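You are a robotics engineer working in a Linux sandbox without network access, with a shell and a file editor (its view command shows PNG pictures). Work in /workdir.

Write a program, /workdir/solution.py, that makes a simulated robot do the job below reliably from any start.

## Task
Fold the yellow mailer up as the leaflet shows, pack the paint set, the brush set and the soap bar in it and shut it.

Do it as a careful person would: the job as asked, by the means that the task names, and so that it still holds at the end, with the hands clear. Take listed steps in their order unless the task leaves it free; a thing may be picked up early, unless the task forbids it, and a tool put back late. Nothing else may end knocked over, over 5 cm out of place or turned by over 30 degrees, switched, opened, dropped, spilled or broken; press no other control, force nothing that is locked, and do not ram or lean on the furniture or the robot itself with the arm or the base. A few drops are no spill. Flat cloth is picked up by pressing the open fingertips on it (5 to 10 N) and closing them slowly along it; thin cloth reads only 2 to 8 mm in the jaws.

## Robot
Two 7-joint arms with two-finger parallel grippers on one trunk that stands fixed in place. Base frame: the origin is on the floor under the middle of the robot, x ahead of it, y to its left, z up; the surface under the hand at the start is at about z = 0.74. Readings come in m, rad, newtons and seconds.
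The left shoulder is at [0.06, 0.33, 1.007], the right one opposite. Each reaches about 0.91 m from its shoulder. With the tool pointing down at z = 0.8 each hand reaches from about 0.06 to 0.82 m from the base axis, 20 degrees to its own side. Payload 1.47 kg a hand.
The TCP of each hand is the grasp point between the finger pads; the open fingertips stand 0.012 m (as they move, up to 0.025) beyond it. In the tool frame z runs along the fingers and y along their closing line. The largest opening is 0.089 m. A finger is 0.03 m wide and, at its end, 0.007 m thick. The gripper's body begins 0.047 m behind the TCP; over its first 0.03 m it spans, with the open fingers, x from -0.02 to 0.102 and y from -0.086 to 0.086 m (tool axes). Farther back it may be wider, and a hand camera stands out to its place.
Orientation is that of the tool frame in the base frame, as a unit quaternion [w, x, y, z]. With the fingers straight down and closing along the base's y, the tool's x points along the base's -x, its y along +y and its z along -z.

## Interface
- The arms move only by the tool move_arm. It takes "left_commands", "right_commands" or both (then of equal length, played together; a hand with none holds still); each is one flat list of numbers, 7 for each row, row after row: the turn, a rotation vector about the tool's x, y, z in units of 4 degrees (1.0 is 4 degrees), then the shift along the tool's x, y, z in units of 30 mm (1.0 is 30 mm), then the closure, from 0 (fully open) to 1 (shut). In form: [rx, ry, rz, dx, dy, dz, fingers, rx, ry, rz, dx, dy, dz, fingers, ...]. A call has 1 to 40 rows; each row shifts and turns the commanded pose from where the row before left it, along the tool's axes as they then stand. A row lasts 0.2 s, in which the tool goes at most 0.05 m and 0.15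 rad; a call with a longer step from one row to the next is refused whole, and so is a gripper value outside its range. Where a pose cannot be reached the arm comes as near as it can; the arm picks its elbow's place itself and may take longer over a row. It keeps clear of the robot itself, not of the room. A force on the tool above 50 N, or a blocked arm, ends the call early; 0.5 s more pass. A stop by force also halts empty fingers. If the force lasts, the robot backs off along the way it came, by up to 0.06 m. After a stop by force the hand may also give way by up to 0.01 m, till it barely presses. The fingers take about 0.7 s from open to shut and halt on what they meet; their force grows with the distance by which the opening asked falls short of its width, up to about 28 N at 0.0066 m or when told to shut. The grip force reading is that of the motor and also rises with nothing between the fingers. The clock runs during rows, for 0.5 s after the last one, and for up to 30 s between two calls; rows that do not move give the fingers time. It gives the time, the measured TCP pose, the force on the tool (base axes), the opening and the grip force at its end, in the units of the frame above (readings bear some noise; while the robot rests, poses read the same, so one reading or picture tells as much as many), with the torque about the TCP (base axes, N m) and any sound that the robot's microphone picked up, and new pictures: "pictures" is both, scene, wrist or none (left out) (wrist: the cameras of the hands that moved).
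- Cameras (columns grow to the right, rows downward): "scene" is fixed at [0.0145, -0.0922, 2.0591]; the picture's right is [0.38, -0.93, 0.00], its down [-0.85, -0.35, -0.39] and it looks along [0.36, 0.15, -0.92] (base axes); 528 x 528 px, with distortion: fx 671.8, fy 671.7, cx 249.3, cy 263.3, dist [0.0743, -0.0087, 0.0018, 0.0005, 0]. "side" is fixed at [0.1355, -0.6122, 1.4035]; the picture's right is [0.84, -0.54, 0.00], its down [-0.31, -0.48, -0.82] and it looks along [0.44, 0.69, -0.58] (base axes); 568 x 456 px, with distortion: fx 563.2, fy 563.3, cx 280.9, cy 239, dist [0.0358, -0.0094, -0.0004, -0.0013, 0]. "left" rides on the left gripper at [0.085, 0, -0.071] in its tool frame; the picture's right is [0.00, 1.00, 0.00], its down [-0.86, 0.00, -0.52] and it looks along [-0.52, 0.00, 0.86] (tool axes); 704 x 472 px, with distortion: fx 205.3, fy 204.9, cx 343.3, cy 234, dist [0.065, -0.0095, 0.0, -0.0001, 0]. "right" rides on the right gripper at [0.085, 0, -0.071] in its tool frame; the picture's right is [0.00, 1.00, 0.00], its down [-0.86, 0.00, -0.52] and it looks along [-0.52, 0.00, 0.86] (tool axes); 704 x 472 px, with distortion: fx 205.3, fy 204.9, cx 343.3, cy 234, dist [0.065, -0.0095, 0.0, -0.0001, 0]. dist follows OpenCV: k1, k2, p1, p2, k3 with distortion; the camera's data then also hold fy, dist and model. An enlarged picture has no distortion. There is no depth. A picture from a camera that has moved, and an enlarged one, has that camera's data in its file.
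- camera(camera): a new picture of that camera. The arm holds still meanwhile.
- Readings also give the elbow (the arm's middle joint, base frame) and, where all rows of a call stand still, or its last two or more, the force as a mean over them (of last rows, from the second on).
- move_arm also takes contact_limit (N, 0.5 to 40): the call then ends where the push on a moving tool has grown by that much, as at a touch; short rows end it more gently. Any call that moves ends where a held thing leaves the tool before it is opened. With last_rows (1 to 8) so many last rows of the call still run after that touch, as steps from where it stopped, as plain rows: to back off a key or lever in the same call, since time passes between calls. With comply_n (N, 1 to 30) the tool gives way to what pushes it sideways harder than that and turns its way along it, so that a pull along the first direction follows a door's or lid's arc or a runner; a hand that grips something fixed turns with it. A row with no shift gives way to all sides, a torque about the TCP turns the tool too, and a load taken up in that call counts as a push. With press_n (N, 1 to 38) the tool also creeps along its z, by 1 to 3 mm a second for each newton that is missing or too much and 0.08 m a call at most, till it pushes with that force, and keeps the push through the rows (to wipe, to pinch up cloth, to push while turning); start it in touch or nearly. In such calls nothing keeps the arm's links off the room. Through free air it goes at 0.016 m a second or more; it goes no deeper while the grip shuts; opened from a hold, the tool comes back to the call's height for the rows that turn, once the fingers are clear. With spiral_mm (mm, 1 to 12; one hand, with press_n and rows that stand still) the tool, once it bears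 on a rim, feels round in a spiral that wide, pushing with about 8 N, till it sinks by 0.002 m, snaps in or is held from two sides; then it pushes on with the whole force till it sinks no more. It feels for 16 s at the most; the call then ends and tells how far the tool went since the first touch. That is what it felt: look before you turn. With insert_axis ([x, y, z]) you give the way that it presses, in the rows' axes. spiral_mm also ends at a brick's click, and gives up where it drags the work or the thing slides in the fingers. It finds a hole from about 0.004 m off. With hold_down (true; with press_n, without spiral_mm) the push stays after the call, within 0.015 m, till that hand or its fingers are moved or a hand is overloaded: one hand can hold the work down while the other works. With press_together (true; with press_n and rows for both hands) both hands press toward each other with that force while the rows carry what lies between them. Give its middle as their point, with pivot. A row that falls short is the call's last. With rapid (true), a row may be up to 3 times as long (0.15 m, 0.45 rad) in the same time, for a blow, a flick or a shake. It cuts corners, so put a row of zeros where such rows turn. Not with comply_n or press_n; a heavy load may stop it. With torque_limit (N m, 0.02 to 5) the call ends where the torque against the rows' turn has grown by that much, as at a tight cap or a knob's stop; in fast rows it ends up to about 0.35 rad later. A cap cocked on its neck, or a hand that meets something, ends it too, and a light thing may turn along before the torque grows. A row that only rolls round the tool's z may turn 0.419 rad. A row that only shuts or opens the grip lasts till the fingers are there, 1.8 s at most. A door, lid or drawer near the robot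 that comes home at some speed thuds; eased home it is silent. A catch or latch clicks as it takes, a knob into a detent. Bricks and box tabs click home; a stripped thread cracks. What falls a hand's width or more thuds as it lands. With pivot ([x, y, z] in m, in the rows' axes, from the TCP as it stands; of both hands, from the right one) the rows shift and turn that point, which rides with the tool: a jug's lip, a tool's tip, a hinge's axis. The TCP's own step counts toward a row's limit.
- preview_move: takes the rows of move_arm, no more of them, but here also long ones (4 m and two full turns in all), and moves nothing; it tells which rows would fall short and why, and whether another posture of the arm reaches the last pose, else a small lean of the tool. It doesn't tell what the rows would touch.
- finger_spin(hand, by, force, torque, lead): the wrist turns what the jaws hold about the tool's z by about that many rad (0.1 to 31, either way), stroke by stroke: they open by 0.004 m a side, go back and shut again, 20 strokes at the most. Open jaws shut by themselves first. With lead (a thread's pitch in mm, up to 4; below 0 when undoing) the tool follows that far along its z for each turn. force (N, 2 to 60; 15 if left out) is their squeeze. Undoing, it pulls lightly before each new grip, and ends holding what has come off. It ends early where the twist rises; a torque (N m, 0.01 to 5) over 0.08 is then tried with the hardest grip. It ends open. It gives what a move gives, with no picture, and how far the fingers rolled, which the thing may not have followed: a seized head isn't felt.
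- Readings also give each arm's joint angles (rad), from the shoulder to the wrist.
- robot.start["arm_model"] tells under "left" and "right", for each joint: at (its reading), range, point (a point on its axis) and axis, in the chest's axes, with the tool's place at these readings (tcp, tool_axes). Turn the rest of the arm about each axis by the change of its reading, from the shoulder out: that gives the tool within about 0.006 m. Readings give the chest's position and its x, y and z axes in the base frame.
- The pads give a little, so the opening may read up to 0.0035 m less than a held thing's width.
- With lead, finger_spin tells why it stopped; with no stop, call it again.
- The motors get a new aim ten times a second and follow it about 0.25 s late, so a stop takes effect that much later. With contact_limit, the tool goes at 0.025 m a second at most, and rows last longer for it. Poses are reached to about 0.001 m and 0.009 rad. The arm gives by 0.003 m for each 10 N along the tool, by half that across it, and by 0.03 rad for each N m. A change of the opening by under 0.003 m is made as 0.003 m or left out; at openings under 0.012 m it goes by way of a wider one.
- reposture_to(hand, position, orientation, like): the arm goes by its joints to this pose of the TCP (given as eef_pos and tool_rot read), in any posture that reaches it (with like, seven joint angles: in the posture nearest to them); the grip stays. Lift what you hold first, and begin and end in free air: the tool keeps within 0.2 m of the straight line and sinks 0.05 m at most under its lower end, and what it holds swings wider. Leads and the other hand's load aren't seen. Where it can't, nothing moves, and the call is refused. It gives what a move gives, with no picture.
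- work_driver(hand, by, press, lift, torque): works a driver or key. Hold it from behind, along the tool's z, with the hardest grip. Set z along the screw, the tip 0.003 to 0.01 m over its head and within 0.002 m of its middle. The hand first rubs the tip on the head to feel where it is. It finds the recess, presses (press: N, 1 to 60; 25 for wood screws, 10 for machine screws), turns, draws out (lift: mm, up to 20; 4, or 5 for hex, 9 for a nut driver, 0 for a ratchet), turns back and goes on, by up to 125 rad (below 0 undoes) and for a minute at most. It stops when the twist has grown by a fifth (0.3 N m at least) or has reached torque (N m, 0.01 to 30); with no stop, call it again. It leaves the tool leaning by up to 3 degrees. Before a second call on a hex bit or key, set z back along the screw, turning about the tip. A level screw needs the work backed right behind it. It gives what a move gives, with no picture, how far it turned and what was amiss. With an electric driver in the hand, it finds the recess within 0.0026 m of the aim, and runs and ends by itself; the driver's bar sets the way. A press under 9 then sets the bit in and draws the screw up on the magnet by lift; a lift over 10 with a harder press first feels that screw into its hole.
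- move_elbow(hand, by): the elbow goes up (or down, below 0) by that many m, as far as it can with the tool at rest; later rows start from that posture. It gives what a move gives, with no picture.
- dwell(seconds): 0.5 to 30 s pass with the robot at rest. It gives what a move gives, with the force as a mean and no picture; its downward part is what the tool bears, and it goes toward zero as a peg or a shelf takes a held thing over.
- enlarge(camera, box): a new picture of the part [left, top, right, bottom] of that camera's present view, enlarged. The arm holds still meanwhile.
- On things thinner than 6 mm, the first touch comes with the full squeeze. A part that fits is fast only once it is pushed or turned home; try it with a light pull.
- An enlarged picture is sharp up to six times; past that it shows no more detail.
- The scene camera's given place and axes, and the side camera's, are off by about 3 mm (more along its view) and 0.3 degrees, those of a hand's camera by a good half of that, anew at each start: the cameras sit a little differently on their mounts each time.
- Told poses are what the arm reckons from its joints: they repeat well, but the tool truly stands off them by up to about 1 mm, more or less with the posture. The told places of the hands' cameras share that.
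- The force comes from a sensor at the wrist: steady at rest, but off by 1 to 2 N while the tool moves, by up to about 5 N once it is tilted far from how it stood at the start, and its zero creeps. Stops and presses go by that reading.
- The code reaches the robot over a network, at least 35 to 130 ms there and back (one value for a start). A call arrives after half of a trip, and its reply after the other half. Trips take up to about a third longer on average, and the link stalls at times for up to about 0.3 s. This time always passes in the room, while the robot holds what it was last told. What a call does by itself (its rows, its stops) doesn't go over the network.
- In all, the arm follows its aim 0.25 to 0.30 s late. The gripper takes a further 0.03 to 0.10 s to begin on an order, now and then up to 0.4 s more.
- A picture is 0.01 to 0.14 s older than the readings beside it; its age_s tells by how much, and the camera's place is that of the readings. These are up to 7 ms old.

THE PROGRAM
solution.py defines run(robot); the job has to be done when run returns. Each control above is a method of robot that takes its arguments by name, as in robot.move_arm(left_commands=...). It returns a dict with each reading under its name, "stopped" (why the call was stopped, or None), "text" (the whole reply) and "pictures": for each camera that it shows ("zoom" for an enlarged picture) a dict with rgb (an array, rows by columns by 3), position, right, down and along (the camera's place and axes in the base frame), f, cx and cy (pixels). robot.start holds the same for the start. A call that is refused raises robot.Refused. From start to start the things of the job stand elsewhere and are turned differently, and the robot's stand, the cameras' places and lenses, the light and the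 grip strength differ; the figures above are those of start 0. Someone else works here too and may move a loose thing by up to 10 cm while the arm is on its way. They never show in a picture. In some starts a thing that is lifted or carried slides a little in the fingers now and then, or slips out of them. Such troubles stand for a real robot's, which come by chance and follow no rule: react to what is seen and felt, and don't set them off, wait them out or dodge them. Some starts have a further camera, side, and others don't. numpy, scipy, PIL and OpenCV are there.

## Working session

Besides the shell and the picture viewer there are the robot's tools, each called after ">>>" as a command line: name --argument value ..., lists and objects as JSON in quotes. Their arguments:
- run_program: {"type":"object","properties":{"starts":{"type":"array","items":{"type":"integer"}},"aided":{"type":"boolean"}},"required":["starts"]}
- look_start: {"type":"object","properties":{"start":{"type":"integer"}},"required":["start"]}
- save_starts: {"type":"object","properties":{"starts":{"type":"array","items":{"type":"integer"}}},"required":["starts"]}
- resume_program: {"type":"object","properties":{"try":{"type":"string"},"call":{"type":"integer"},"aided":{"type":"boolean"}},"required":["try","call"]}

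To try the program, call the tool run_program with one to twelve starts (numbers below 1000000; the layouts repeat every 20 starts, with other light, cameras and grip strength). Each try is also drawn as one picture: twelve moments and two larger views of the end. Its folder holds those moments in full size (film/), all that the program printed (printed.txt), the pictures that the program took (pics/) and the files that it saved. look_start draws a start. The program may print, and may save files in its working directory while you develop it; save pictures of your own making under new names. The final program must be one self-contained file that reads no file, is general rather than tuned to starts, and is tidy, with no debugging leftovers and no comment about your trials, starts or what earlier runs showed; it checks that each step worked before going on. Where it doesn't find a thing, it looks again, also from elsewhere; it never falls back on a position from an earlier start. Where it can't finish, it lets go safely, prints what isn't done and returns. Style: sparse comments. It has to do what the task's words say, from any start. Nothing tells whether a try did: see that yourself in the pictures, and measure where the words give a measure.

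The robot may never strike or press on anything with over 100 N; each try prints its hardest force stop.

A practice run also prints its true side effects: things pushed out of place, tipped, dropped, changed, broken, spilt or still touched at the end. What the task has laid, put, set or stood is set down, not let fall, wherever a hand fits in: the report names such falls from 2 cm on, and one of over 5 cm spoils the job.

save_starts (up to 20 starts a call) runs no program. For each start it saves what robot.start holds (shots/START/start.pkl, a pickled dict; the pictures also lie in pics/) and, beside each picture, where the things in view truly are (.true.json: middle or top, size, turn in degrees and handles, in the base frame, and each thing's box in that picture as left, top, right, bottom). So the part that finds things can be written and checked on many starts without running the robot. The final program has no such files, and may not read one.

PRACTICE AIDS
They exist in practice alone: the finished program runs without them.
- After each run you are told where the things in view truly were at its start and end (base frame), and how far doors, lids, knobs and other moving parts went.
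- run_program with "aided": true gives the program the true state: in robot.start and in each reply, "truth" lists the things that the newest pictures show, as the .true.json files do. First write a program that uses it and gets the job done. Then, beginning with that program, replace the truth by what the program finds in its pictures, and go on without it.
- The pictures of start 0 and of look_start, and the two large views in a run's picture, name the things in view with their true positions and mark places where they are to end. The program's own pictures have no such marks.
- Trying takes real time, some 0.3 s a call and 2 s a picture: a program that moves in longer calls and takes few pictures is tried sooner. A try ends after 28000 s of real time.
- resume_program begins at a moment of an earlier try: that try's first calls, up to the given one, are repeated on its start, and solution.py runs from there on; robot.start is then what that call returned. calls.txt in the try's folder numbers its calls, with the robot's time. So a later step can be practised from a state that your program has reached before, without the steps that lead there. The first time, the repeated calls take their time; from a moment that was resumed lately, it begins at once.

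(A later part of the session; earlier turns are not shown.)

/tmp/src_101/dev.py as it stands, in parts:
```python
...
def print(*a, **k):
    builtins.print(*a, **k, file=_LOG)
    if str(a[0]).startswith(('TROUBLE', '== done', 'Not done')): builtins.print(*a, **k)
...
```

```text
truly, parts that move: yellow mailer right front ear turns from 90 (shut) to 0 (open) degrees: -0 at the start, -0.2 to 148.5 on the way, 89.5 at the end; yellow mailer right wall top turns from 90 (shut) to 0 (open) degrees: 0 at the start, -0.1 to 98 on the way, 92.5 at the end; yellow mailer right inner wall turns from 90 (shut) to 0 (open) degrees: 0 at the start, 0 to 109.5 on the way, 86.9 at the end; yellow mailer right outer wall turns from 90 (shut) to 0 (open) degrees: 0 at the start, 0 to 93 on the way, 89.6 at the end; yellow mailer left inner wall turns from 90 (shut) to 0 (open) degrees: 0 at the start, 0 to 108.7 on the way, 86.1 at the end; yellow mailer left wall top turns from 90 (shut) to 0 (open) degrees: 0 at the start, -0.1 to 98.4 on the way, 93.3 at the end; yellow mailer front wall turns from 90 (shut) to 0 (open) degrees: 0 at the start, 0 to 134.2 on the way, 89.2 at the end; yellow mailer left front ear turns from 90 (shut) to 0 (open) degrees: -0 at the start, -0.2 to 150.4 on the way, 89.5 at the end
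pack: stopped in row 7 (left hand): the held thing left the tool; the commanded pose is now the measured one
pack: stopped in row 23 (left hand): the held thing left the tool; the commanded pose is now the measured one
The mailer is packed and shut.

start 120: the program ran to its end; ended at 867 s after 389 calls; force stops 0; side effects: none; picture: runs/101_start120/film.png
truly, at the start (base frame, m): yellow mailer middle [0.45, 0.025, 0.741], turned -92.0 degrees; paint set middle [0.398, 0.343, 0.749], turned -175.0 degrees; yellow mailer inside top [0.454, 0.025, 0.743], turned -92.0 degrees; brush set middle [0.649, -0.24, 0.748], turned -14.0 degrees; soap bar middle [0.6, 0.2, 0.749], turned 167.0 degrees; yellow mailer left inner wall middle [0.455, 0.219, 0.741], turned to 0.0 degrees (shut 90.0, open 0.0); yellow mailer left wall top middle [0.454, 0.185, 0.741], turned to 0.0 degrees (shut 90.0, open 0.0); yellow mailer left outer wall middle [0.453, 0.15, 0.741], turned to 0.0 degrees (shut 90.0, open 0.0); yellow mailer right outer wall middle [0.446, -0.1, 0.741], turned to 0.0 degrees (shut 90.0, open 0.0); yellow mailer left front ear middle [0.361, 0.145, 0.741], turned to -0.0 degrees (shut 90.0, open 0.0); yellow mailer right wall top middle [0.445, -0.135, 0.741], turned to 0.0 degrees (shut 90.0, open 0.0); yellow mailer right inner wall middle [0.444, -0.169, 0.741], turned to 0.0 degrees (shut 90.0, open 0.0); yellow mailer right back ear middle [0.538, -0.095, 0.741], turned to 0.0 degrees (shut 90.0, open 0.0); yellow mailer right front ear middle [0.354, -0.089, 0.741], turned to -0.0 degrees (shut 90.0, open 0.0); yellow mailer left back ear middle [0.545, 0.14, 0.741], turned to 0.0 degrees (shut 90.0, open 0.0); yellow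 mailer back wall middle [0.543, 0.022, 0.741], turned to -0.0 degrees (shut 90.0, open 0.0)
truly, at the end (base frame, m): yellow mailer middle [0.524, -0.001, 0.741], turned -89.0 degrees; paint set middle [0.522, 0.017, 0.752], turned 1.0 degrees; yellow mailer inside top [0.528, -0.001, 0.743], turned -89.0 degrees; brush set middle [0.511, -0.003, 0.769], turned 91.0 degrees; soap bar middle [0.519, -0.051, 0.752], turned 1.0 degrees; yellow mailer right wall top middle [0.525, -0.091, 0.804], turned to 92.8 degrees (shut 90.0, open 0.0); yellow mailer left wall top middle [0.523, 0.089, 0.804], turned to 93.0 degrees (shut 90.0, open 0.0); yellow mailer right front ear middle [0.491, -0.092, 0.772], turned to 89.5 degrees (shut 90.0, open 0.0); yellow mailer left front ear middle [0.488, 0.089, 0.772], turned to 89.5 degrees (shut 90.0, open 0.0); yellow mailer right outer wall middle [0.526, -0.094, 0.773], turned to 89.6 degrees (shut 90.0, open 0.0); yellow mailer left outer wall middle [0.523, 0.093, 0.773], turned to 89.6 degrees (shut 90.0, open 0.0); yellow mailer right lid wing middle [0.526, -0.083, 0.779], turned to 89.0 degrees (shut 90.0, open 0.0); yellow mailer right inner wall middle [0.525, -0.087, 0.773], turned to 86.5 degrees (shut 90.0, open 0.0); yellow mailer left lid wing middle [0.523, 0.082, 0.779], turned to 89.0 degrees (shut 90.0, open 0.0); yellow mailer left inner wall middle [0.523, 0.086, 0.773], turned to 86.4 degrees (shut 90.0, open 0.0); yellow mailer right back ear middle [0.559, -0.09, 0.771], turned to 89.6 degrees (shut 90.0, open 0.0)
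truly, parts that move: yellow mailer left inner wall turns from 90 (shut) to 0 (open) degrees: 0 at the start, 0 to 108.7 on the way, 86.4 at the end; yellow mailer left wall top turns from 90 (shut) to 0 (open) degrees: 0 at the start, 0 to 98.4 on the way, 93 at the end; yellow mailer left outer wall turns from 90 (shut) to 0 (open) degrees: 0 at the start, 0 to 90.4 on the way, 89.6 at the end; yellow mailer right outer wall turns from 90 (shut) to 0 (open) degrees: 0 at the start, 0 to 92.9 on the way, 89.6 at the end; yellow mailer left front ear turns from 90 (shut) to 0 (open) degrees: -0 at the start, -0.1 to 148.1 on the way, 89.5 at the end; yellow mailer right wall top turns from 90 (shut) to 0 (open) degrees: 0 at the start, 0 to 98.2 on the way, 92.8 at the end; yellow mailer right inner wall turns from 90 (shut) to 0 (open) degrees: 0 at the start, 0 to 109.3 on the way, 86.5 at the end; yellow mailer right back ear turns from 90 (shut) to 0 (open) degrees: 0 at the start, -1.3 to 149.7 on the way, 89.6 at the end
The mailer is packed and shut.

start 121: the program ran to its end; ended at 934 s after 444 calls; force stops 0; side effects: none; picture: runs/101_start121/film.png
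truly, at the start (base frame, m): yellow mailer middle [0.512, -0.016, 0.741], turned -117.0 degrees; paint set middle [0.595, 0.305, 0.749], turned 62.0 degrees; yellow mailer inside top [0.515, -0.018, 0.743], turned -117.0 degrees; brush set middle [0.532, -0.291, 0.748], turned -118.0 degrees; soap bar middle [0.406, 0.406, 0.749], turned 18.0 degrees; yellow mailer left front ear middle [0.482, 0.13, 0.741], turned to -0.0 degrees (shut 90.0, open 0.0); yellow mailer left inner wall middle [0.599, 0.158, 0.741], turned to 0.0 degrees (shut 90.0, open 0.0); yellow mailer left wall top middle [0.583, 0.127, 0.741], turned to 0.0 degrees (shut 90.0, open 0.0); yellow mailer left outer wall middle [0.568, 0.096, 0.741], turned to 0.0 degrees (shut 90.0, open 0.0); yellow mailer right wall top middle [0.44, -0.159, 0.741], turned to 0.0 degrees (shut 90.0, open 0.0); yellow mailer right inner wall middle [0.424, -0.189, 0.741], turned to 0.0 degrees (shut 90.0, open 0.0); yellow mailer right outer wall middle [0.455, -0.128, 0.741], turned to 0.0 degrees (shut 90.0, open 0.0); yellow mailer right front ear middle [0.377, -0.08, 0.741], turned to -0.0 degrees (shut 90.0, open 0.0); yellow mailer right back ear middle [0.541, -0.162, 0.741], turned to 0.0 degrees (shut 90.0, open 0.0); yellow mailer front wall middle [0.429, 0.026, 0.741], turned to 0.0 degrees (shut 90.0, open 0.0); yellow mailer left back ear middle [0.646, 0.048, 0.741], turned to 0.0 degrees (shut 90.0, open 0.0)
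truly, at the end (base frame, m): yellow mailer middle [0.526, -0.003, 0.741], turned -89.0 degrees; paint set middle [0.525, 0.015, 0.752], turned -178.0 degrees; yellow mailer inside top [0.53, -0.003, 0.743], turned -89.0 degrees; brush set middle [0.514, -0.006, 0.769], turned 90.0 degrees; soap bar middle [0.518, -0.052, 0.752], turned -180.0 degrees; yellow mailer right wall top middle [0.527, -0.094, 0.804], turned to 92.9 degrees (shut 90.0, open 0.0); yellow mailer left wall top middle [0.525, 0.087, 0.804], turned to 92.9 degrees (shut 90.0, open 0.0); yellow mailer right front ear middle [0.492, -0.094, 0.772], turned to 89.5 degrees (shut 90.0, open 0.0); yellow mailer left front ear middle [0.49, 0.086, 0.772], turned to 89.5 degrees (shut 90.0, open 0.0); yellow mailer right outer wall middle [0.527, -0.097, 0.773], turned to 89.6 degrees (shut 90.0, open 0.0); yellow mailer left outer wall middle [0.525, 0.09, 0.773], turned to 89.6 degrees (shut 90.0, open 0.0); yellow mailer right lid wing middle [0.527, -0.086, 0.779], turned to 89.0 degrees (shut 90.0, open 0.0); yellow mailer right inner wall middle [0.527, -0.09, 0.773], turned to 86.5 degrees (shut 90.0, open 0.0); yellow mailer left lid wing middle [0.525, 0.079, 0.779], turned to 89.0 degrees (shut 90.0, open 0.0); yellow mailer left inner wall middle [0.525, 0.083, 0.773], turned to 86.5 degrees (shut 90.0, open 0.0); yellow mailer right back ear middle [0.56, -0.093, 0.771], turned to 89.6 degrees (shut 90.0, open 0.0)
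truly, parts that move: yellow mailer left front ear turns from 90 (shut) to 0 (open) degrees: -0 at the start, -0.4 to 149.1 on the way, 89.5 at the end; yellow mailer left inner wall turns from 90 (shut) to 0 (open) degrees: 0 at the start, 0 to 109.1 on the way, 86.5 at the end; yellow mailer left wall top turns from 90 (shut) to 0 (open) degrees: 0 at the start, -0.1 to 98.4 on the way, 92.9 at the end; yellow mailer left outer wall turns from 90 (shut) to 0 (open) degrees: 0 at the start, 0 to 90.4 on the way, 89.6 at the end; yellow mailer right wall top turns from 90 (shut) to 0 (open) degrees: 0 at the start, -0.1 to 98.1 on the way, 92.9 at the end; yellow mailer right inner wall turns from 90 (shut) to 0 (open) degrees: 0 at the start, 0 to 109.4 on the way, 86.5 at the end; yellow mailer right outer wall turns from 90 (shut) to 0 (open) degrees: 0 at the start, 0 to 92.5 on the way, 89.6 at the end; yellow mailer right front ear turns from 90 (shut) to 0 (open) degrees: -0 at the start, -0.4 to 149.8 on the way, 89.5 at the end
The mailer is packed and shut.

start 122: the program ran to its end; ended at 825 s after 380 calls; force stops 0; side effects: none; picture: runs/101_start122/film.png
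truly, at the start (base frame, m): yellow mailer middle [0.526, 0.121, 0.741], turned -83.0 degrees; paint set middle [0.699, 0.333, 0.749], turned 50.0 degrees; yellow mailer inside top [0.53, 0.122, 0.743], turned -83.0 degrees; brush set middle [0.651, -0.304, 0.748], turned 147.0 degrees; soap bar middle [0.726, 0.465, 0.749], turned -40.0 degrees; yellow mailer right front ear middle [0.448, -0.006, 0.741], turned to -0.0 degrees (shut 90.0, open 0.0); yellow mailer right inner wall middle [0.548, -0.072, 0.741], turned to 0.0 degrees (shut 90.0, open 0.0); yellow mailer right wall top middle [0.544, -0.038, 0.741], turned to 0.0 degrees (shut 90.0, open 0.0); yellow mailer right outer wall middle [0.54, -0.003, 0.741], turned to 0.0 degrees (shut 90.0, open 0.0); yellow mailer right back ear middle [0.631, 0.015, 0.741], turned to 0.0 degrees (shut 90.0, open 0.0); yellow mailer front wall middle [0.434, 0.111, 0.741], turned to 0.0 degrees (shut 90.0, open 0.0); yellow mailer left inner wall middle [0.504, 0.314, 0.741], turned to 0.0 degrees (shut 90.0, open 0.0); yellow mailer left wall top middle [0.508, 0.28, 0.741], turned to 0.0 degrees (shut 90.0, open 0.0); yellow mailer left outer wall middle [0.512, 0.245, 0.741], turned to 0.0 degrees (shut 90.0, open 0.0); yellow mailer left front ear middle [0.422, 0.227, 0.741], turned to -0.0 degrees (shut 90.0, open 0.0); yellow mailer back wall middle [0.619, 0.132, 0.741], turned to -0.0 degrees (shut 90.0, open 0.0)
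truly, at the end (base frame, m): yellow mailer middle [0.525, 0.0, 0.741], turned -90.0 degrees; paint set middle [0.524, 0.019, 0.752], turned -179.0 degrees; yellow mailer inside top [0.529, 0.0, 0.743], turned -90.0 degrees; brush set middle [0.511, -0.001, 0.769], turned 90.0 degrees; soap bar middle [0.519, -0.05, 0.752], turned -180.0 degrees; yellow mailer right wall top middle [0.525, -0.091, 0.804], turned to 93.0 degrees (shut 90.0, open 0.0); yellow mailer left wall top middle [0.524, 0.09, 0.804], turned to 92.9 degrees (shut 90.0, open 0.0); yellow mailer right front ear middle [0.491, -0.091, 0.772], turned to 89.5 degrees (shut 90.0, open 0.0); yellow mailer left front ear middle [0.489, 0.09, 0.772], turned to 89.5 degrees (shut 90.0, open 0.0); yellow mailer right outer wall middle [0.525, -0.094, 0.773], turned to 89.6 degrees (shut 90.0, open 0.0); yellow mailer left outer wall middle [0.524, 0.093, 0.773], turned to 89.6 degrees (shut 90.0, open 0.0); yellow mailer right lid wing middle [0.525, -0.083, 0.779], turned to 89.0 degrees (shut 90.0, open 0.0); yellow mailer right inner wall middle [0.525, -0.087, 0.773], turned to 86.4 degrees (shut 90.0, open 0.0); yellow mailer left lid wing middle [0.524, 0.082, 0.779], turned to 89.0 degrees (shut 90.0, open 0.0); yellow mailer left inner wall middle [0.524, 0.086, 0.773], turned to 86.4 degrees (shut 90.0, open 0.0); yellow mailer right back ear middle [0.558, -0.09, 0.771], turned to 89.6 degrees (shut 90.0, open 0.0)
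truly, parts that move: yellow mailer right front ear turns from 90 (shut) to 0 (open) degrees: -0 at the start, -0.2 to 149.3 on the way, 89.5 at the end; yellow mailer right inner wall turns from 90 (shut) to 0 (open) degrees: 0 at the start, 0 to 109.3 on the way, 86.4 at the end; yellow mailer right wall top turns from 90 (shut) to 0 (open) degrees: 0 at the start, 0 to 98.2 on the way, 93 at the end; yellow mailer right outer wall turns from 90 (shut) to 0 (open) degrees: 0 at the start, 0 to 92.7 on the way, 89.6 at the end; yellow mailer right back ear turns from 90 (shut) to 0 (open) degrees: 0 at the start, -1.2 to 151.3 on the way, 89.6 at the end; yellow mailer front wall turns from 90 (shut) to 0 (open) degrees: 0 at the start, 0 to 134.3 on the way, 89.2 at the end; yellow mailer left inner wall turns from 90 (shut) to 0 (open) degrees: 0 at the start, 0 to 108.5 on the way, 86.4 at the end; yellow mailer left wall top turns from 90 (shut) to 0 (open) degrees: 0 at the start, -0.1 to 98.4 on the way, 92.9 at the end
raise front: stopped in row 10 (left hand): the held thing left the tool; the commanded pose is now the measured one
The mailer is packed and shut.

start 123: the program ran to its end; ended at 817 s after 376 calls; force stops 0; side effects: none; picture: runs/101_start123/film.png
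truly, at the start (base frame, m): yellow mailer middle [0.495, 0.018, 0.741], turned -100.0 degrees; paint set middle [0.428, 0.251, 0.749], turned 168.0 degrees; yellow mailer inside top [0.499, 0.018, 0.743], turned -100.0 degrees; brush set middle [0.632, -0.39, 0.748], turned 110.0 degrees; soap bar middle [0.57, 0.439, 0.749], turned -48.0 degrees; yellow mailer right inner wall middle [0.46, -0.173, 0.741], turned to 0.0 degrees (shut 90.0, open 0.0); yellow mailer right wall top middle [0.466, -0.139, 0.741], turned to 0.0 degrees (shut 90.0, open 0.0); yellow mailer right outer wall middle [0.472, -0.105, 0.741], turned to 0.0 degrees (shut 90.0, open 0.0); yellow mailer right front ear middle [0.384, -0.081, 0.741], turned to -0.0 degrees (shut 90.0, open 0.0); yellow mailer right back ear middle [0.564, -0.114, 0.741], turned to 0.0 degrees (shut 90.0, open 0.0); yellow mailer left inner wall middle [0.53, 0.209, 0.741], turned to 0.0 degrees (shut 90.0, open 0.0); yellow mailer left wall top middle [0.524, 0.176, 0.741], turned to 0.0 degrees (shut 90.0, open 0.0); yellow mailer front wall middle [0.404, 0.035, 0.741], turned to 0.0 degrees (shut 90.0, open 0.0); yellow mailer left outer wall middle [0.517, 0.141, 0.741], turned to 0.0 degrees (shut 90.0, open 0.0); yellow mailer back wall middle [0.587, 0.001, 0.741], turned to -0.0 degrees (shut 90.0, open 0.0); yellow mailer right lid wing middle [0.658, -0.119, 0.741], turned to 0.0 degrees (shut 90.0, open 0.0)
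truly, at the end (base frame, m): yellow mailer middle [0.524, 0.004, 0.741], turned -90.0 degrees; paint set middle [0.527, 0.021, 0.752], turned 0.0 degrees; yellow mailer inside top [0.528, 0.004, 0.743], turned -90.0 degrees; brush set middle [0.511, 0.001, 0.769], turned 90.0 degrees; soap bar middle [0.514, -0.046, 0.752], turned 179.0 degrees; yellow mailer left wall top middle [0.524, 0.094, 0.804], turned to 93.2 degrees (shut 90.0, open 0.0); yellow mailer right wall top middle [0.524, -0.086, 0.804], turned to 92.5 degrees (shut 90.0, open 0.0); yellow mailer left front ear middle [0.49, 0.094, 0.772], turned to 89.5 degrees (shut 90.0, open 0.0); yellow mailer right front ear middle [0.489, -0.086, 0.772], turned to 89.5 degrees (shut 90.0, open 0.0); yellow mailer left outer wall middle [0.524, 0.097, 0.773], turned to 89.6 degrees (shut 90.0, open 0.0); yellow mailer left lid wing middle [0.524, 0.086, 0.78], turned to 89.0 degrees (shut 90.0, open 0.0); yellow mailer right outer wall middle [0.524, -0.09, 0.773], turned to 89.6 degrees (shut 90.0, open 0.0); yellow mailer left inner wall middle [0.524, 0.09, 0.773], turned to 86.2 degrees (shut 90.0, open 0.0); yellow mailer right lid wing middle [0.523, -0.079, 0.78], turned to 89.0 degrees (shut 90.0, open 0.0); yellow mailer right inner wall middle [0.524, -0.083, 0.773], turned to 86.9 degrees (shut 90.0, open 0.0); yellow mailer left back ear middle [0.558, 0.094, 0.771], turned to 89.6 degrees (shut 90.0, open 0.0)
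truly, parts that move: yellow mailer right inner wall turns from 90 (shut) to 0 (open) degrees: 0 at the start, 0 to 108.6 on the way, 86.9 at the end; yellow mailer right wall top turns from 90 (shut) to 0 (open) degrees: 0 at the start, 0 to 98.2 on the way, 92.5 at the end; yellow mailer right outer wall turns from 90 (shut) to 0 (open) degrees: 0 at the start, 0 to 93.1 on the way, 89.6 at the end; yellow mailer right front ear turns from 90 (shut) to 0 (open) degrees: -0 at the start, -0.2 to 149.3 on the way, 89.5 at the end; yellow mailer right back ear turns from 90 (shut) to 0 (open) degrees: 0 at the start, -1.3 to 150.5 on the way, 89.6 at the end; yellow mailer left inner wall turns from 90 (shut) to 0 (open) degrees: 0 at the start, 0 to 108.7 on the way, 86.2 at the end; yellow mailer left wall top turns from 90 (shut) to 0 (open) degrees: 0 at the start, -0.1 to 98.4 on the way, 93.2 at the end; yellow mailer front wall turns from 90 (shut) to 0 (open) degrees: 0 at the start, 0 to 134.1 on the way, 89.2 at the end
The mailer is packed and shut.
```

```bash
cd /workdir; ls runs/101_start123 runs/101_start123/film; for s in $(seq 112 123); do echo "--$s"; cat runs/101_start$s/printed.txt | cut -c1-200; done; cmp solution.py /tmp/final_101.py && echo same
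```

```text
runs/101_start123:
calls.txt
film
film.png
pics
printed.txt
solution.py

runs/101_start123/film:
00_0s.png
01_50s.png
02_89s.png
03_118s.png
04_223s.png
05_313s.png
06_421s.png
07_543s.png
08_611s.png
09_660s.png
10_752s.png
11_817s.png
--112
pack: stopped in row 20 (left hand): the held thing left the tool; the commanded pose is now the measured one
The mailer is packed and shut.
--113
pack: stopped in row 14 (left hand): the held thing left the tool; the commanded pose is now the measured one
pack: stopped in row 15 (left hand): the held thing left the tool; the commanded pose is now the measured one
The mailer is packed and shut.
--114
pack: stopped in row 6 (left hand): the held thing left the tool; the commanded pose is now the measured one
The mailer is packed and shut.
--115
The mailer is packed and shut.
--116
The mailer is packed and shut.
--117
The mailer is packed and shut.
--118
The mailer is packed and shut.
--119
pack: stopped in row 7 (left hand): the held thing left the tool; the commanded pose is now the measured one
pack: stopped in row 23 (left hand): the held thing left the tool; the commanded pose is now the measured one
The mailer is packed and shut.
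--120
The mailer is packed and shut.
--121
The mailer is packed and shut.
--122
raise front: stopped in row 10 (left hand): the held thing left the tool; the commanded pose is now the measured one
The mailer is packed and shut.
--123
The mailer is packed and shut.
same
```

View /workdir/runs/101_start123/film.png

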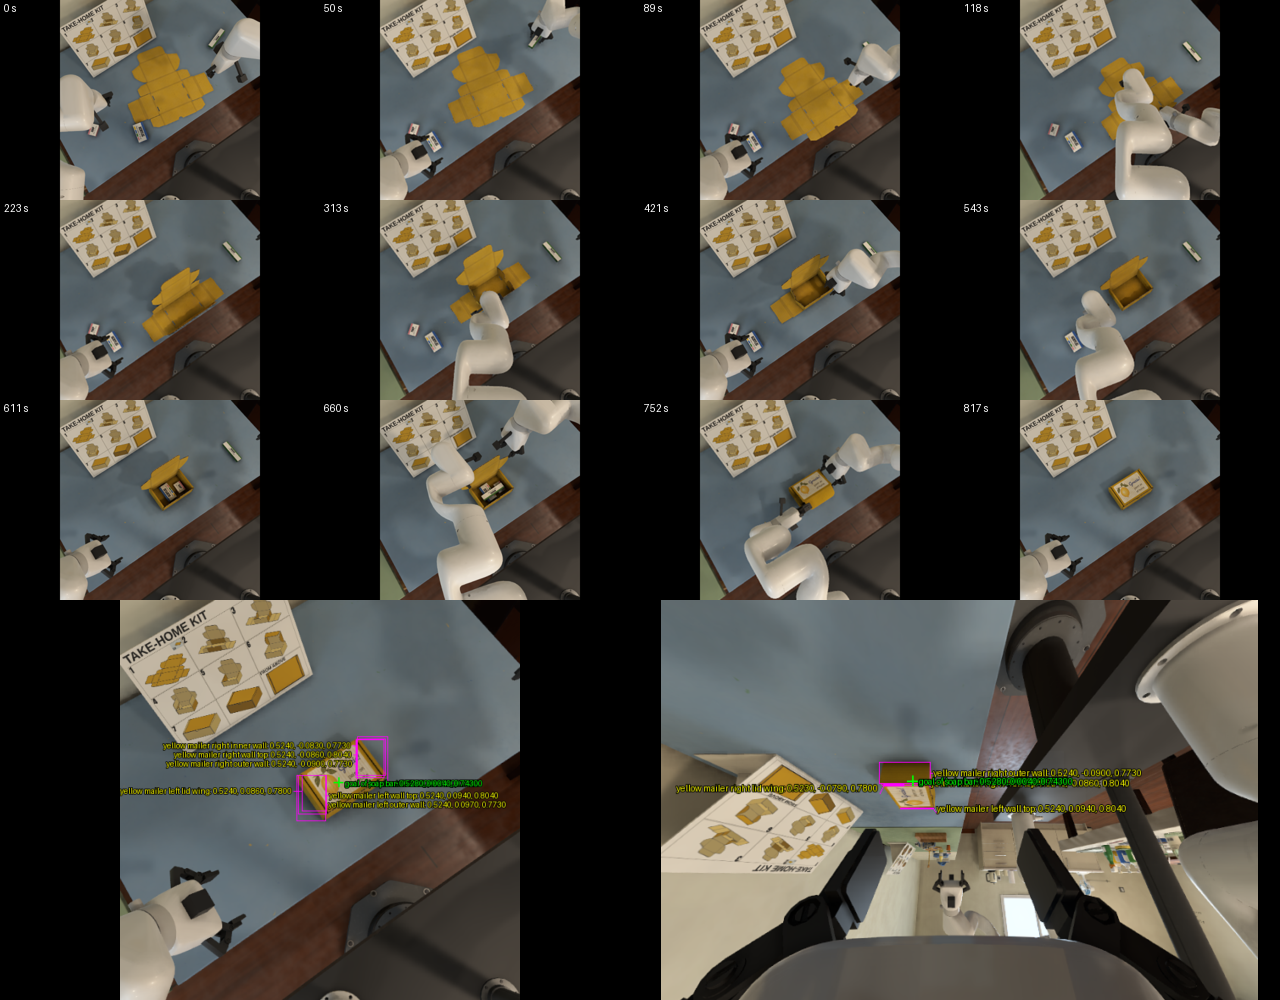

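```bash
cd /workdir && cat > /tmp/ends.py <<'E'
import glob, json, numpy as np
from PIL import Image, ImageDraw
tiles=[]
for s in range(112,124):
    fs=sorted(glob.glob(f'runs/101_start{s}/pics/*_left.png'))
    sc=sorted(glob.glob(f'runs/101_start{s}/film/*.png'))[-1]
    f=fs[-1]; im=Image.open(f).convert('RGB')
    j=json.load(open(f[:-4]+'.json'))
    if s==112: print(j.keys(), Image.open(sc).size)
    p=np.array([0.526,0,0.785])-np.array(j['position'])
    z=p@np.array(j['along']); x=j['cx']+j['f']*(p@np.array(j['right']))/z; y=j['cy']+j['f']*(p@np.array(j['down']))/z
    t=im.crop((int(x-150),int(y-110),int(x+150),int(y+110))).resize((420,308),Image.LANCZOS)
    ImageDraw.Draw(t).text((4,4),str(s),fill=(255,0,0)); tiles.append(t)
W=Image.new('RGB',(420*4,308*3))
for i,t in enumerate(tiles): W.paste(t,(i%4*420,i//4*308))
W.save('/tmp/ends.png')
E
python3 /tmp/ends.py
```

```text
dict_keys(['position', 'right', 'down', 'along', 'f', 'cx', 'cy', 'fy', 'dist', 'model', 'age_s']) (640, 400)
```

View /tmp/ends.png

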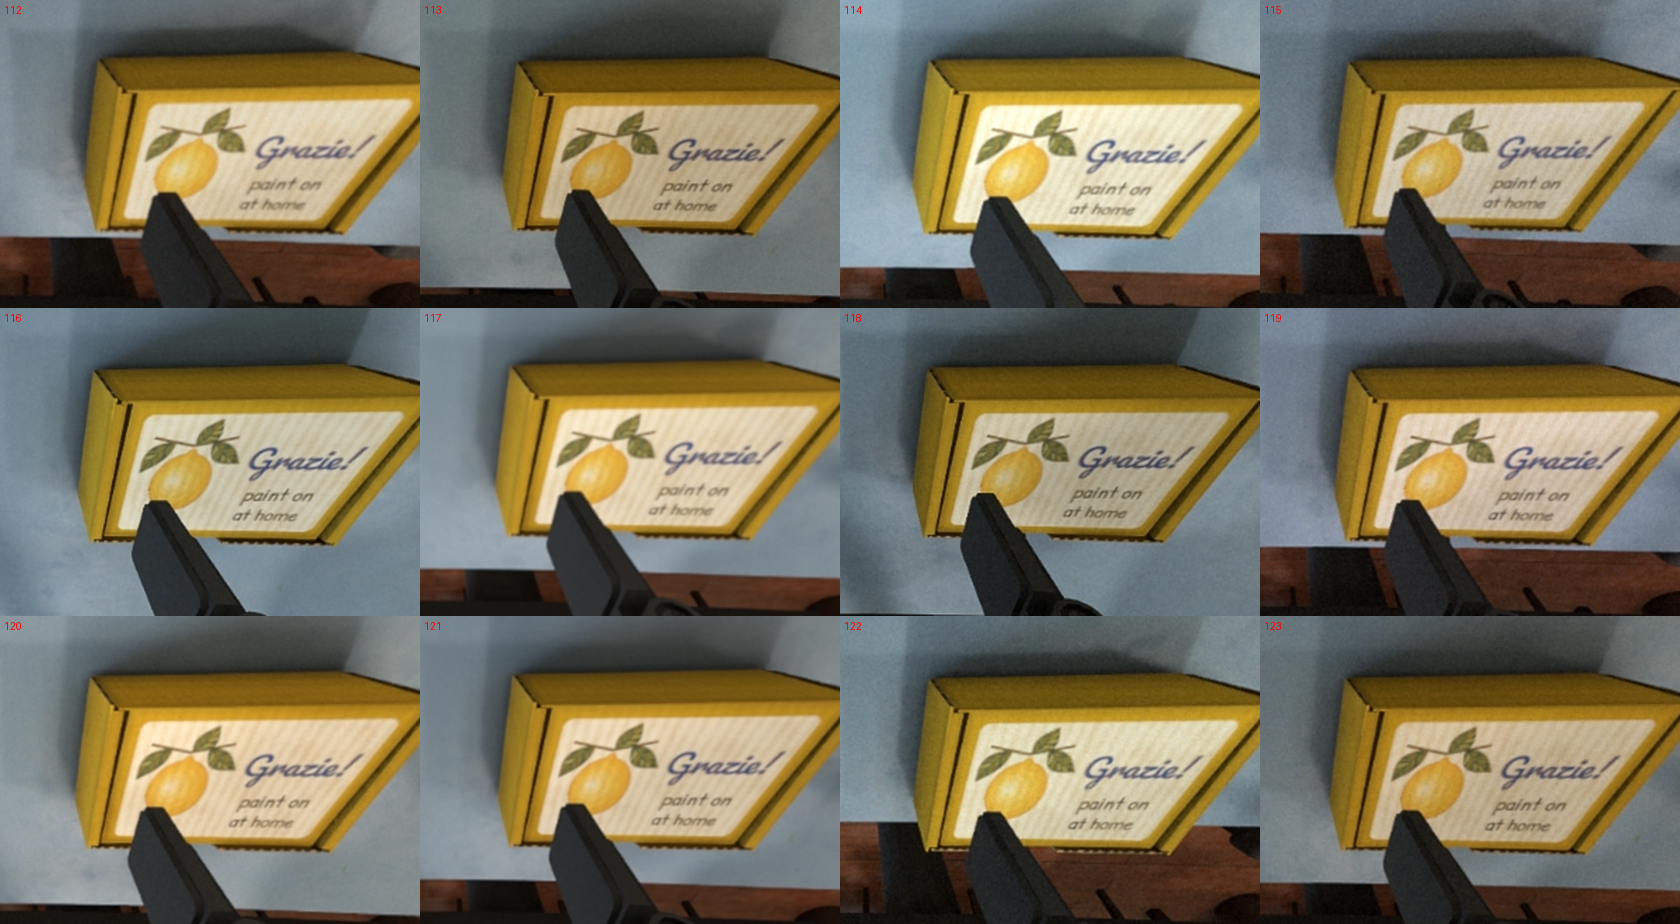

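```bash
cd /workdir && sed -n 1,470p solution.py
```

```text
import re
from contextlib import suppress

import cv2
import numpy as np
from scipy.spatial import cKDTree
from scipy.spatial.transform import Rotation

# Lengths are in mm and angles in degrees; the origin lies on the table top, under the base frame's z axis.
TABLE = np.array([0.0, 0.0, 0.74])
OPEN = 88.7
CARD = 2.6
HIGH = 265
REACH = 700
X, Y, Z = np.eye(3)
DOWN = np.diag([-1.0, 1.0, -1.0])
SIDE = {"left": 1, "right": -1}
SHOULDER = {hand: np.array([60.0, 330 * k, 267]) for hand, k in SIDE.items()}
REST = [0.1, -0.3, -0.5, 2.3, 0.4, 1.4, 1.1]
OTHER = {"left": "right", "right": "left"}


class Trouble(Exception):
    pass


class OutOfReach(Trouble):
    pass


def vec(*a):
    return np.array(a, float)


def unit(v):
    return v / np.linalg.norm(v)


def sin(a):
    return np.sin(np.radians(a))


def cos(a):
    return np.cos(np.radians(a))


def bearing(v):
    return np.degrees(np.arctan2(v[1], v[0]))


def wrap(a, period=360):
    return (a + period / 2) % period - period / 2


def turn(axis, angle):
    return Rotation.from_rotvec(unit(axis) * np.radians(angle)).as_matrix()


def steps(a, b, size):
    return np.linspace(a, b, max(1, int(np.ceil(abs(b - a) / size))) + 1)[1:]


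def aim(along, camera):
    """Tool axes with the fingers pointing along one direction and the camera toward another."""
    z = unit(along)
    x = unit(camera - z * (camera @ z))
    return np.column_stack([x, np.cross(z, x), z])


def swing(along):
    axis = np.cross(-Z, along)
    size = np.linalg.norm(axis)
    return turn(axis, np.degrees(np.arctan2(size, -along[2]))) if size > 1e-9 else np.eye(3)


def finger_reach(gap):
    return np.sqrt(55 ** 2 - (max(gap, 0) / 2 - 8.9) ** 2) - 30


class Pose:
    """A frame; for a hand, the point between its fingertips and the opening."""

    def __init__(self, p, R=np.eye(3), gap=None):
        self.p, self.R, self.gap = np.array(p, float), R, gap

    def __matmul__(self, other):
        if isinstance(other, Pose):
            return Pose(self.p + self.R @ other.p, self.R @ other.R, other.gap)
        return np.asarray(other, float) @ self.R.T + self.p

    def inverse(self):
        return Pose(-self.R.T @ self.p, self.R.T)

    def moved(self, by):
        return Pose(self.p + by, self.R, self.gap)

    def back(self, by):
        return self.moved(-by * self.R[:, 2])

    def opened(self, gap):
        return Pose(self.p, self.R, gap)

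    def tcp(self):
        return self.p - self.R[:, 2] * finger_reach(self.gap)

    @property
    def heading(self):
        return bearing(self.R[:, 0])


def about(point, axis, angle):
    R = turn(axis, angle)
    return Pose(point - R @ point, R)


def flat(x, y, heading):
    return Pose([x, y, 0], turn(Z, heading))


def between(a, b, part):
    return flat(*(a.p + (b.p - a.p) * part)[:2], a.heading + wrap(b.heading - a.heading) * part)


def apart(a, b):
    """How far two places differ, a degree counting as 2 mm."""
    return np.linalg.norm((a.p - b.p)[:2]) + 2 * abs(wrap(a.heading - b.heading))


def resting(hand):
    out = SIDE[hand] * Y
    return Pose(vec(400, 0, HIGH) + out * 370, aim(-Z - out * 0.7, out), OPEN)


def wrist_from_shoulder(hand, pose):
    return pose.back(271).p - SHOULDER[hand]


def within_reach(hand, pose):
    """The pose, drawn in toward the shoulder at the same height if the arm would be stretched."""
    arm = wrist_from_shoulder(hand, pose)
    level = arm * (1, 1, 0)
    return pose.moved(-unit(level) * max(0, np.linalg.norm(level) - np.sqrt(max(0, REACH ** 2 - arm[2] ** 2))))


def need(condition, otherwise):
    if not condition:
        raise Trouble(otherwise)


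class Arms:
    def __init__(self, robot):
        self.robot = robot
        self.last = dict(robot.start)
        self.aimed = {h: self.pose(h) for h in SIDE}
        self.holding = set()
        self.clicks = 0

    def pose(self, hand):
        w, x, y, z = self.last[hand + "_tool_rot"]
        R = Rotation.from_quat([x, y, z, w]).as_matrix()
        gap = min(self.gap(hand), OPEN)
        return Pose((self.last[hand + "_eef_pos"] - TABLE) * 1e3 + R[:, 2] * finger_reach(gap), R, gap)

    def gap(self, hand):
        return self.last[hand + "_finger_gap"] * 1e3

    def force(self, hand):
        return np.array(self.last[hand + "_ft_force"])

    def call(self, name, **arguments):
        try:
            reply = getattr(self.robot, name)(**arguments)
        except self.robot.Refused as refusal:
            raise Trouble(str(refusal))
        self.last.update(reply)
        self.clicks += sum(line.count("click") for line in reply["text"].splitlines() if line.startswith("heard"))
        return reply

    def go(self, speed=200, spin=40, rest=0, options=None, **paths):
        """Runs the hands through lists of poses together; returns why it was stopped, if it was."""
        paths = {h: p if isinstance(p, list) else [p] for h, p in paths.items()}
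        trail = {h: [self.aimed[h]] for h in paths}
        for i in range(max(map(len, paths.values()))):
            legs, count = {}, 1
            for h, path in paths.items():
                a, b = trail[h][-1], path[min(i, len(path) - 1)]
                b = b.opened(a.gap) if b.gap is None else b
                legs[h] = a, b, Rotation.from_matrix(a.R.T @ b.R).as_rotvec()
                angle = np.linalg.norm(legs[h][2])
                way = np.linalg.norm(b.tcp() - a.tcp())
                count = max(count, int(np.ceil(max(way / speed, np.degrees(angle) / spin) * 5 - 1e-6)))
            for h, (a, b, rv) in legs.items():
                for t in np.arange(1, count + 1) / count:
                    R = a.R @ Rotation.from_rotvec(rv * t).as_matrix()
                    trail[h].append(Pose(a.p + (b.p - a.p) * t, R, a.gap + (b.gap - a.gap) * t))
        for poses in trail.values():
            poses += poses[-1:] * rest
        done, total = 0, len(poses) - 1
        while done < total:
            part = {h: [self.aimed[h]] + t[done + 1:done + 41] for h, t in trail.items()}
            rows = {h + "_commands": [x for a, b in zip(t, t[1:]) for x in self.row(a, b)] for h, t in part.items()}
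            borne = {h: self.force(h)[2] for h in SIDE if h not in paths}
            reply = self.call("move_arm", **rows, **(options or {}))
            stopped = reply["stopped"]
            for h, t in part.items():
                self.aimed[h] = t[-1]
            for h, t in part.items():
                if not stopped and h + " hand out of reach" in reply["text"] and self.strayed(h):
                    self.aimed[h] = self.pose(h).opened(t[-1].gap)
                    raise OutOfReach(f"the {h} hand fell short")
            if not stopped:
                done += 40
                continue
            for h in part:
                self.aimed[h] = self.pose(h)
            for h, force in borne.items():
                # A stop also ends the push of the hand that stands still.
                if force > 8 and self.force(h)[2] < force / 2:
                    pressing, self.aimed[h] = self.aimed[h], self.pose(h).opened(self.aimed[h].gap)
                    self.go(**{h: pressing}, speed=30)
            lost = re.search(r"row (\d+) \((\w+) hand\): the held thing left", stopped)
            if not lost and options and "contact_limit" in options and "passed its limit" not in stopped:
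                return stopped
            if not lost or lost[2] in self.holding:
                raise Trouble(stopped)
            # Resting fingers that come off the card also count as a lost hold.
            done += int(lost[1]) - 1
            for h, t in trail.items():
                t[done] = self.aimed[h]
        return None

    def strayed(self, hand, by=4):
        aimed, pose = self.aimed[hand], self.pose(hand)
        angle = np.degrees(Rotation.from_matrix(aimed.R.T @ pose.R).magnitude())
        return max(np.linalg.norm(aimed.tcp() - pose.tcp()), 2 * angle) > by + np.linalg.norm(self.force(hand)) / 2

    @staticmethod
    def row(a, b):
        rv = np.degrees(Rotation.from_matrix(a.R.T @ b.R).as_rotvec()) / 4
        shift = a.R.T @ (b.tcp() - a.tcp()) / 30
        return [float(x) for x in (*rv, *shift, np.clip(1 - b.gap / OPEN, 0, 1))]

    @staticmethod
    def roll_of(hand, pose, wrist=0.0):
        """The roll about the fingers, counted so that the last joint is near the given angle."""
        roll = bearing(-(swing(pose.R[:, 2]).T @ pose.R)[:, 0])
        middle = bearing(wrist_from_shoulder(hand, pose)) + (178 + np.degrees(wrist)) * SIDE[hand]
        return middle + wrap(roll - middle)

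    def route(self, hand, goal, height):
        """Poses up to a safe height, over to above the goal and down to it."""
        a = self.aimed[hand]
        goal = goal.opened(a.gap) if goal.gap is None else goal
        p, q = (vec(*t.p[:2], max(t.p[2], height)) for t in (a, goal))
        r0, r1 = self.roll_of(hand, a, self.last[hand + "_joint angles"][6]), self.roll_of(hand, goal)
        path = [Pose(p, a.R, a.gap)]
        for t in steps(0, 1, 1 / (1 + abs(r1 - r0) // 45)):
            R = swing(unit(a.R[:, 2] * (1 - t) + goal.R[:, 2] * t)) @ turn(Z, r0 + (r1 - r0) * t) @ DOWN
            path.append(Pose(p + (q - p) * t, R, a.gap + (goal.gap - a.gap) * t))
        return [within_reach(hand, pose) for pose in path] + [goal]

    def travel(self, hand, goal, height=HIGH):
        if self.strayed(hand, 3):
            self.aimed[hand] = self.pose(hand).opened(self.aimed[hand].gap)
        try:
            self.go(speed=240, spin=42, **{hand: self.route(hand, goal, height)})
        except OutOfReach:
            self.unwind(hand)
            self.go(speed=240, spin=42, **{hand: self.route(hand, goal, HIGH)})

    def unwind(self, hand):
        """Brings the arm to its resting posture by its joints."""
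        pose = self.aimed[hand]
        if abs(pose.p[1]) < 300:
            with suppress(OutOfReach):
                self.go(**{hand: pose.moved(Z * max(0, HIGH + 60 - pose.p[2]))})
        self.reposture(hand, resting(hand), REST)

    def reposture(self, hand, goal, like):
        goal = goal.opened(self.aimed[hand].gap)
        x, y, z, w = Rotation.from_matrix(goal.R).as_quat().tolist()
        self.call("reposture_to", hand=hand, position=(goal.tcp() / 1e3 + TABLE).tolist(), orientation=[w, x, y, z], like=like)
        self.aimed[hand] = goal

    def dwell(self, seconds):
        self.call("dwell", seconds=seconds)


FRONT = vec(-61.5, 0, CARD / 2)
BACK = vec(61.5, 0, CARD / 2)


def front_grip(angle, v, height=33, lean=0, gap=0, side=-1):
    """A hand astride the front wall, in the mailer's frame."""
    up = -X * cos(angle) + Z * sin(angle)
    return Pose(FRONT + up * height + Y * v, aim(-up * cos(lean) - side * Y * sin(lean), side * Y), gap)


def drag_spots(quarter):
    """Two points far apart on the blank, for the left and the right hand, after so many quarter turns."""
    spots = [(270, 0, 0), (-90, 0, 0)] if quarter % 2 else [(10, 190, 0), (10, -190, 0)]
    return dict(zip(SIDE, np.array(spots if quarter % 4 < 2 else spots[::-1], float)))


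def drag_touch(point):
    """Shut fingertips on a point of the blank, in the table's frame."""
    R = aim(X * np.clip((point[0] - 480) / 600, -0.25, 0.4) - Z, X)
    return Pose([*point[:2], CARD + leading(R, Z)], R, 0)


def blank_hold():
    return Pose([25, 40, CARD], aim(-Z - X * 0.2, X), 70)


def scoop(angle, push):
    """The right hand's lower finger under the rim of the front wall, which overhangs the table."""
    R, gap = front_grip(65, 0).R, 88 - angle * 0.9
    rim = FRONT + 63 * (Z * sin(angle) - X * cos(angle)) - Y * 42
    return Pose(rim + R[:, 2] * 24 + (X * sin(65) + Z * cos(65)) * (gap / 2 + push), R, gap)


def hung(angle):
    """The front crease is lifted and the tuck flap stays on the table."""
    return about(FRONT, Y, angle).moved(Z * 362.5 * sin(angle))


def back_grip(angle, gap=0):
    """The left hand astride the back wall's corner, over the ear, in the mailer's frame."""
    up = X * cos(angle) + Z * sin(angle)
    return Pose(BACK + up * 57 + Y * 77, aim(-Y * cos(11) - up * sin(11), up), gap)


def pitched(angle):
    return about(vec(-61.5, 0, 0), -Y, angle)


def leading(R, toward):
    """How far the corner of the shut fingertips stands out in a direction."""
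    return np.abs(toward @ R[:, :2]) @ [16, 7]


def ear_push(side, end, angle, wall=80):
    """Shut fingertips against an ear's outer face; end is -1 at the front wall and 1 at the back wall."""
    up = end * X * cos(wall) + Z * sin(wall)
    inward = -end * X * sin(wall) + Z * cos(wall)
    along = side * Y * cos(angle) + inward * sin(angle)
    outer = side * Y * sin(angle) - inward * cos(angle)
    R = aim(-Z - side * Y * 0.8 + X * max(end, 0) * min(angle + 20, 120) / 300, side * Y)
    touch = vec(end * 61.5, side * 90.3, CARD / 2) + up * 17 + along * 45
    return Pose(touch + outer * (leading(R, outer) + CARD / 2), R, 0)


def side_wall(hand, *angles):
    return {f"{hand} {part}": angle for part, angle in zip(("outer", "top", "inner"), angles)}


def side_locked(hand):
    return {**side_wall(hand, 90, 90, 90), "front": 89, "back": 89, hand + " front ear": 90, hand + " back ear": 90}


def side_sprung(hand):
    return side_wall(hand, 50, 45, 66)


def floor_hold(side):
    return Pose([-7, 37 * side, CARD], aim(-Z - side * Y * 0.17, side * Y), 30)


def side_jaws(side, inner, lean, gap):
    """Jaws across a side wall; inner is the inner finger's tip, as (outward, up) from the floor's crease."""
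    out = side * Y
    across = out * cos(lean) - Z * sin(lean)
    tip = vec(-6, 93 * side, CARD / 2) + out * inner[0] + Z * inner[1]
    return Pose(tip + across * gap / 2, aim(-out * sin(lean) - Z * cos(lean), -X), gap)


def side_raise(side, angle):
    lean = np.interp(angle, [20, 90], [50, 45])
    return side_jaws(side, (113 * cos(angle) + 7 * sin(angle), 113 * sin(angle) - 7 * cos(angle)), lean, 0)


def side_roll(side, angle):
    lean = np.interp(angle, [60, 90, 120, 150, 175], [45, 30, 15, 5, 0])
    off = CARD / 2 + 7 * max(0, cos(angle + lean))
    inner = (-7 * sin(angle / 2) - 46 * sin(angle) + off * cos(angle), 63 + 7 * cos(angle / 2) + 46 * cos(angle) + off * sin(angle))
    outer = np.interp(angle, [60, 90, 150, 175], [10, 7, 6, 1.5])
    return side_jaws(side, inner, lean, max(0, outer - inner[0]) / cos(lean))


def side_catch(side, out):
    """Wide jaws for a wall that has sprung open: one finger pushes it upright and the other passes over its inner wall."""
    return side_jaws(side, (3 + out - OPEN * cos(55), 48 + OPEN * sin(55)), 55, OPEN)


def ear_press(side, part):
    return Pose([5 - 6.5 * part, 95 * side, 68 - 16 * part], aim(-Z, side * Y), 58 - 30 * part)


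def side_pinch(side, gap, lean, height=8):
    """The outer finger lies against the outer wall and the inner one bears on the inner wall's foot."""
    return side_jaws(side, (min(2 - gap - 40 * sin(lean), -3.3 - gap / 2), height + gap * sin(lean)), lean, gap)


def slot(name, hand):
    """Where an item is set down in the mailer."""
    u, v, z, heading = {"soap bar": (-8, -20, 0, 180), "paint set": (0, 18, 0, 180), "brush set": (-14, 0, 18, 90 * SIDE[hand])}[name]
    return flat(u, v, heading).moved(Z * (CARD + z))


LID = vec(61.5, 0, 63 + CARD / 2)


def lid_frame(angle):
    """x runs from the lid's hinge to its front, z out of its outer face; the angle is 0 upright and 90 shut."""
    along = Z * cos(angle) - X * sin(angle)
    return Pose(LID, np.column_stack([along, -Y, np.cross(along, -Y)]))


def wing_grip(side, fold, lid, gap=0):
    frame = lid_frame(lid)
    along, outer = frame.R[:, 0], frame.R[:, 2]
    out = side * Y * cos(fold) - outer * sin(fold)
    return Pose(LID + side * Y * 82.7 + along * 90 + out * 20, aim(-along * cos(11) - out * sin(11), -out), gap)


def tuck_frame(lid, fold):
    return Pose(lid_frame(lid) @ vec(119.5, 0, 0), lid_frame(lid + fold).R)


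def tuck_grip(lid, fold, gap=0):
    return tuck_frame(lid, fold) @ Pose([32, -60, 0], aim(Y, -X), gap)


def tuck_lift(lid, fold, gap=0):
    """A grip near the tuck flap's end; open, the inner finger stays close to the flap and clear of the front wall."""
    return tuck_frame(lid, fold) @ Pose([42, -60, gap / 5], aim(Y + X * 0.2, -X), gap)


def tuck_jaws(lid, fold, down=38):
    """One fingertip on the lid and the other on the tuck flap, so far down from its crease."""
    back = lid_frame(lid) @ vec(86, -48, CARD / 2)
    front = tuck_frame(lid, fold) @ vec(down, -48, CARD / 2)
    return Pose((back + front) / 2, aim(np.cross(back - front, -Y), -Y), np.linalg.norm(back - front))


def tuck_reach(lid):
    """The same jaws on their way down, the front fingertip over the tuck flap."""
    tip = lambda a: tuck_frame(a, 55) @ vec(38, 0, 0)
    return tuck_jaws(44, 55).moved(tip(lid) - tip(44))


def tuck_in(lid):
    """The front fingertip rides up the flap as it enters, and so stays clear of the front wall."""
    return tuck_jaws(lid, np.interp(lid, [67, 74], [120, 104]), np.interp(lid, [59, 74], [38, 23]))


def lid_push(lid):
    across = turn(Y, -8) @ X
    return Pose(lid_frame(lid) @ vec(86, -48, CARD / 2) - across * 33, aim(np.cross(across, -Y), -Y), 66)


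def rim_hold(side):
    return Pose([0, 104 * side, 62], aim(-Z - side * Y * 0.33, side * Y), OPEN)


ITEMS = {"soap bar": (56, 40, 18), "paint set": (92, 52, 18), "brush set": (128, 30, 16)}
CAMERAS = ("scene", "left", "right")


def blank():
```

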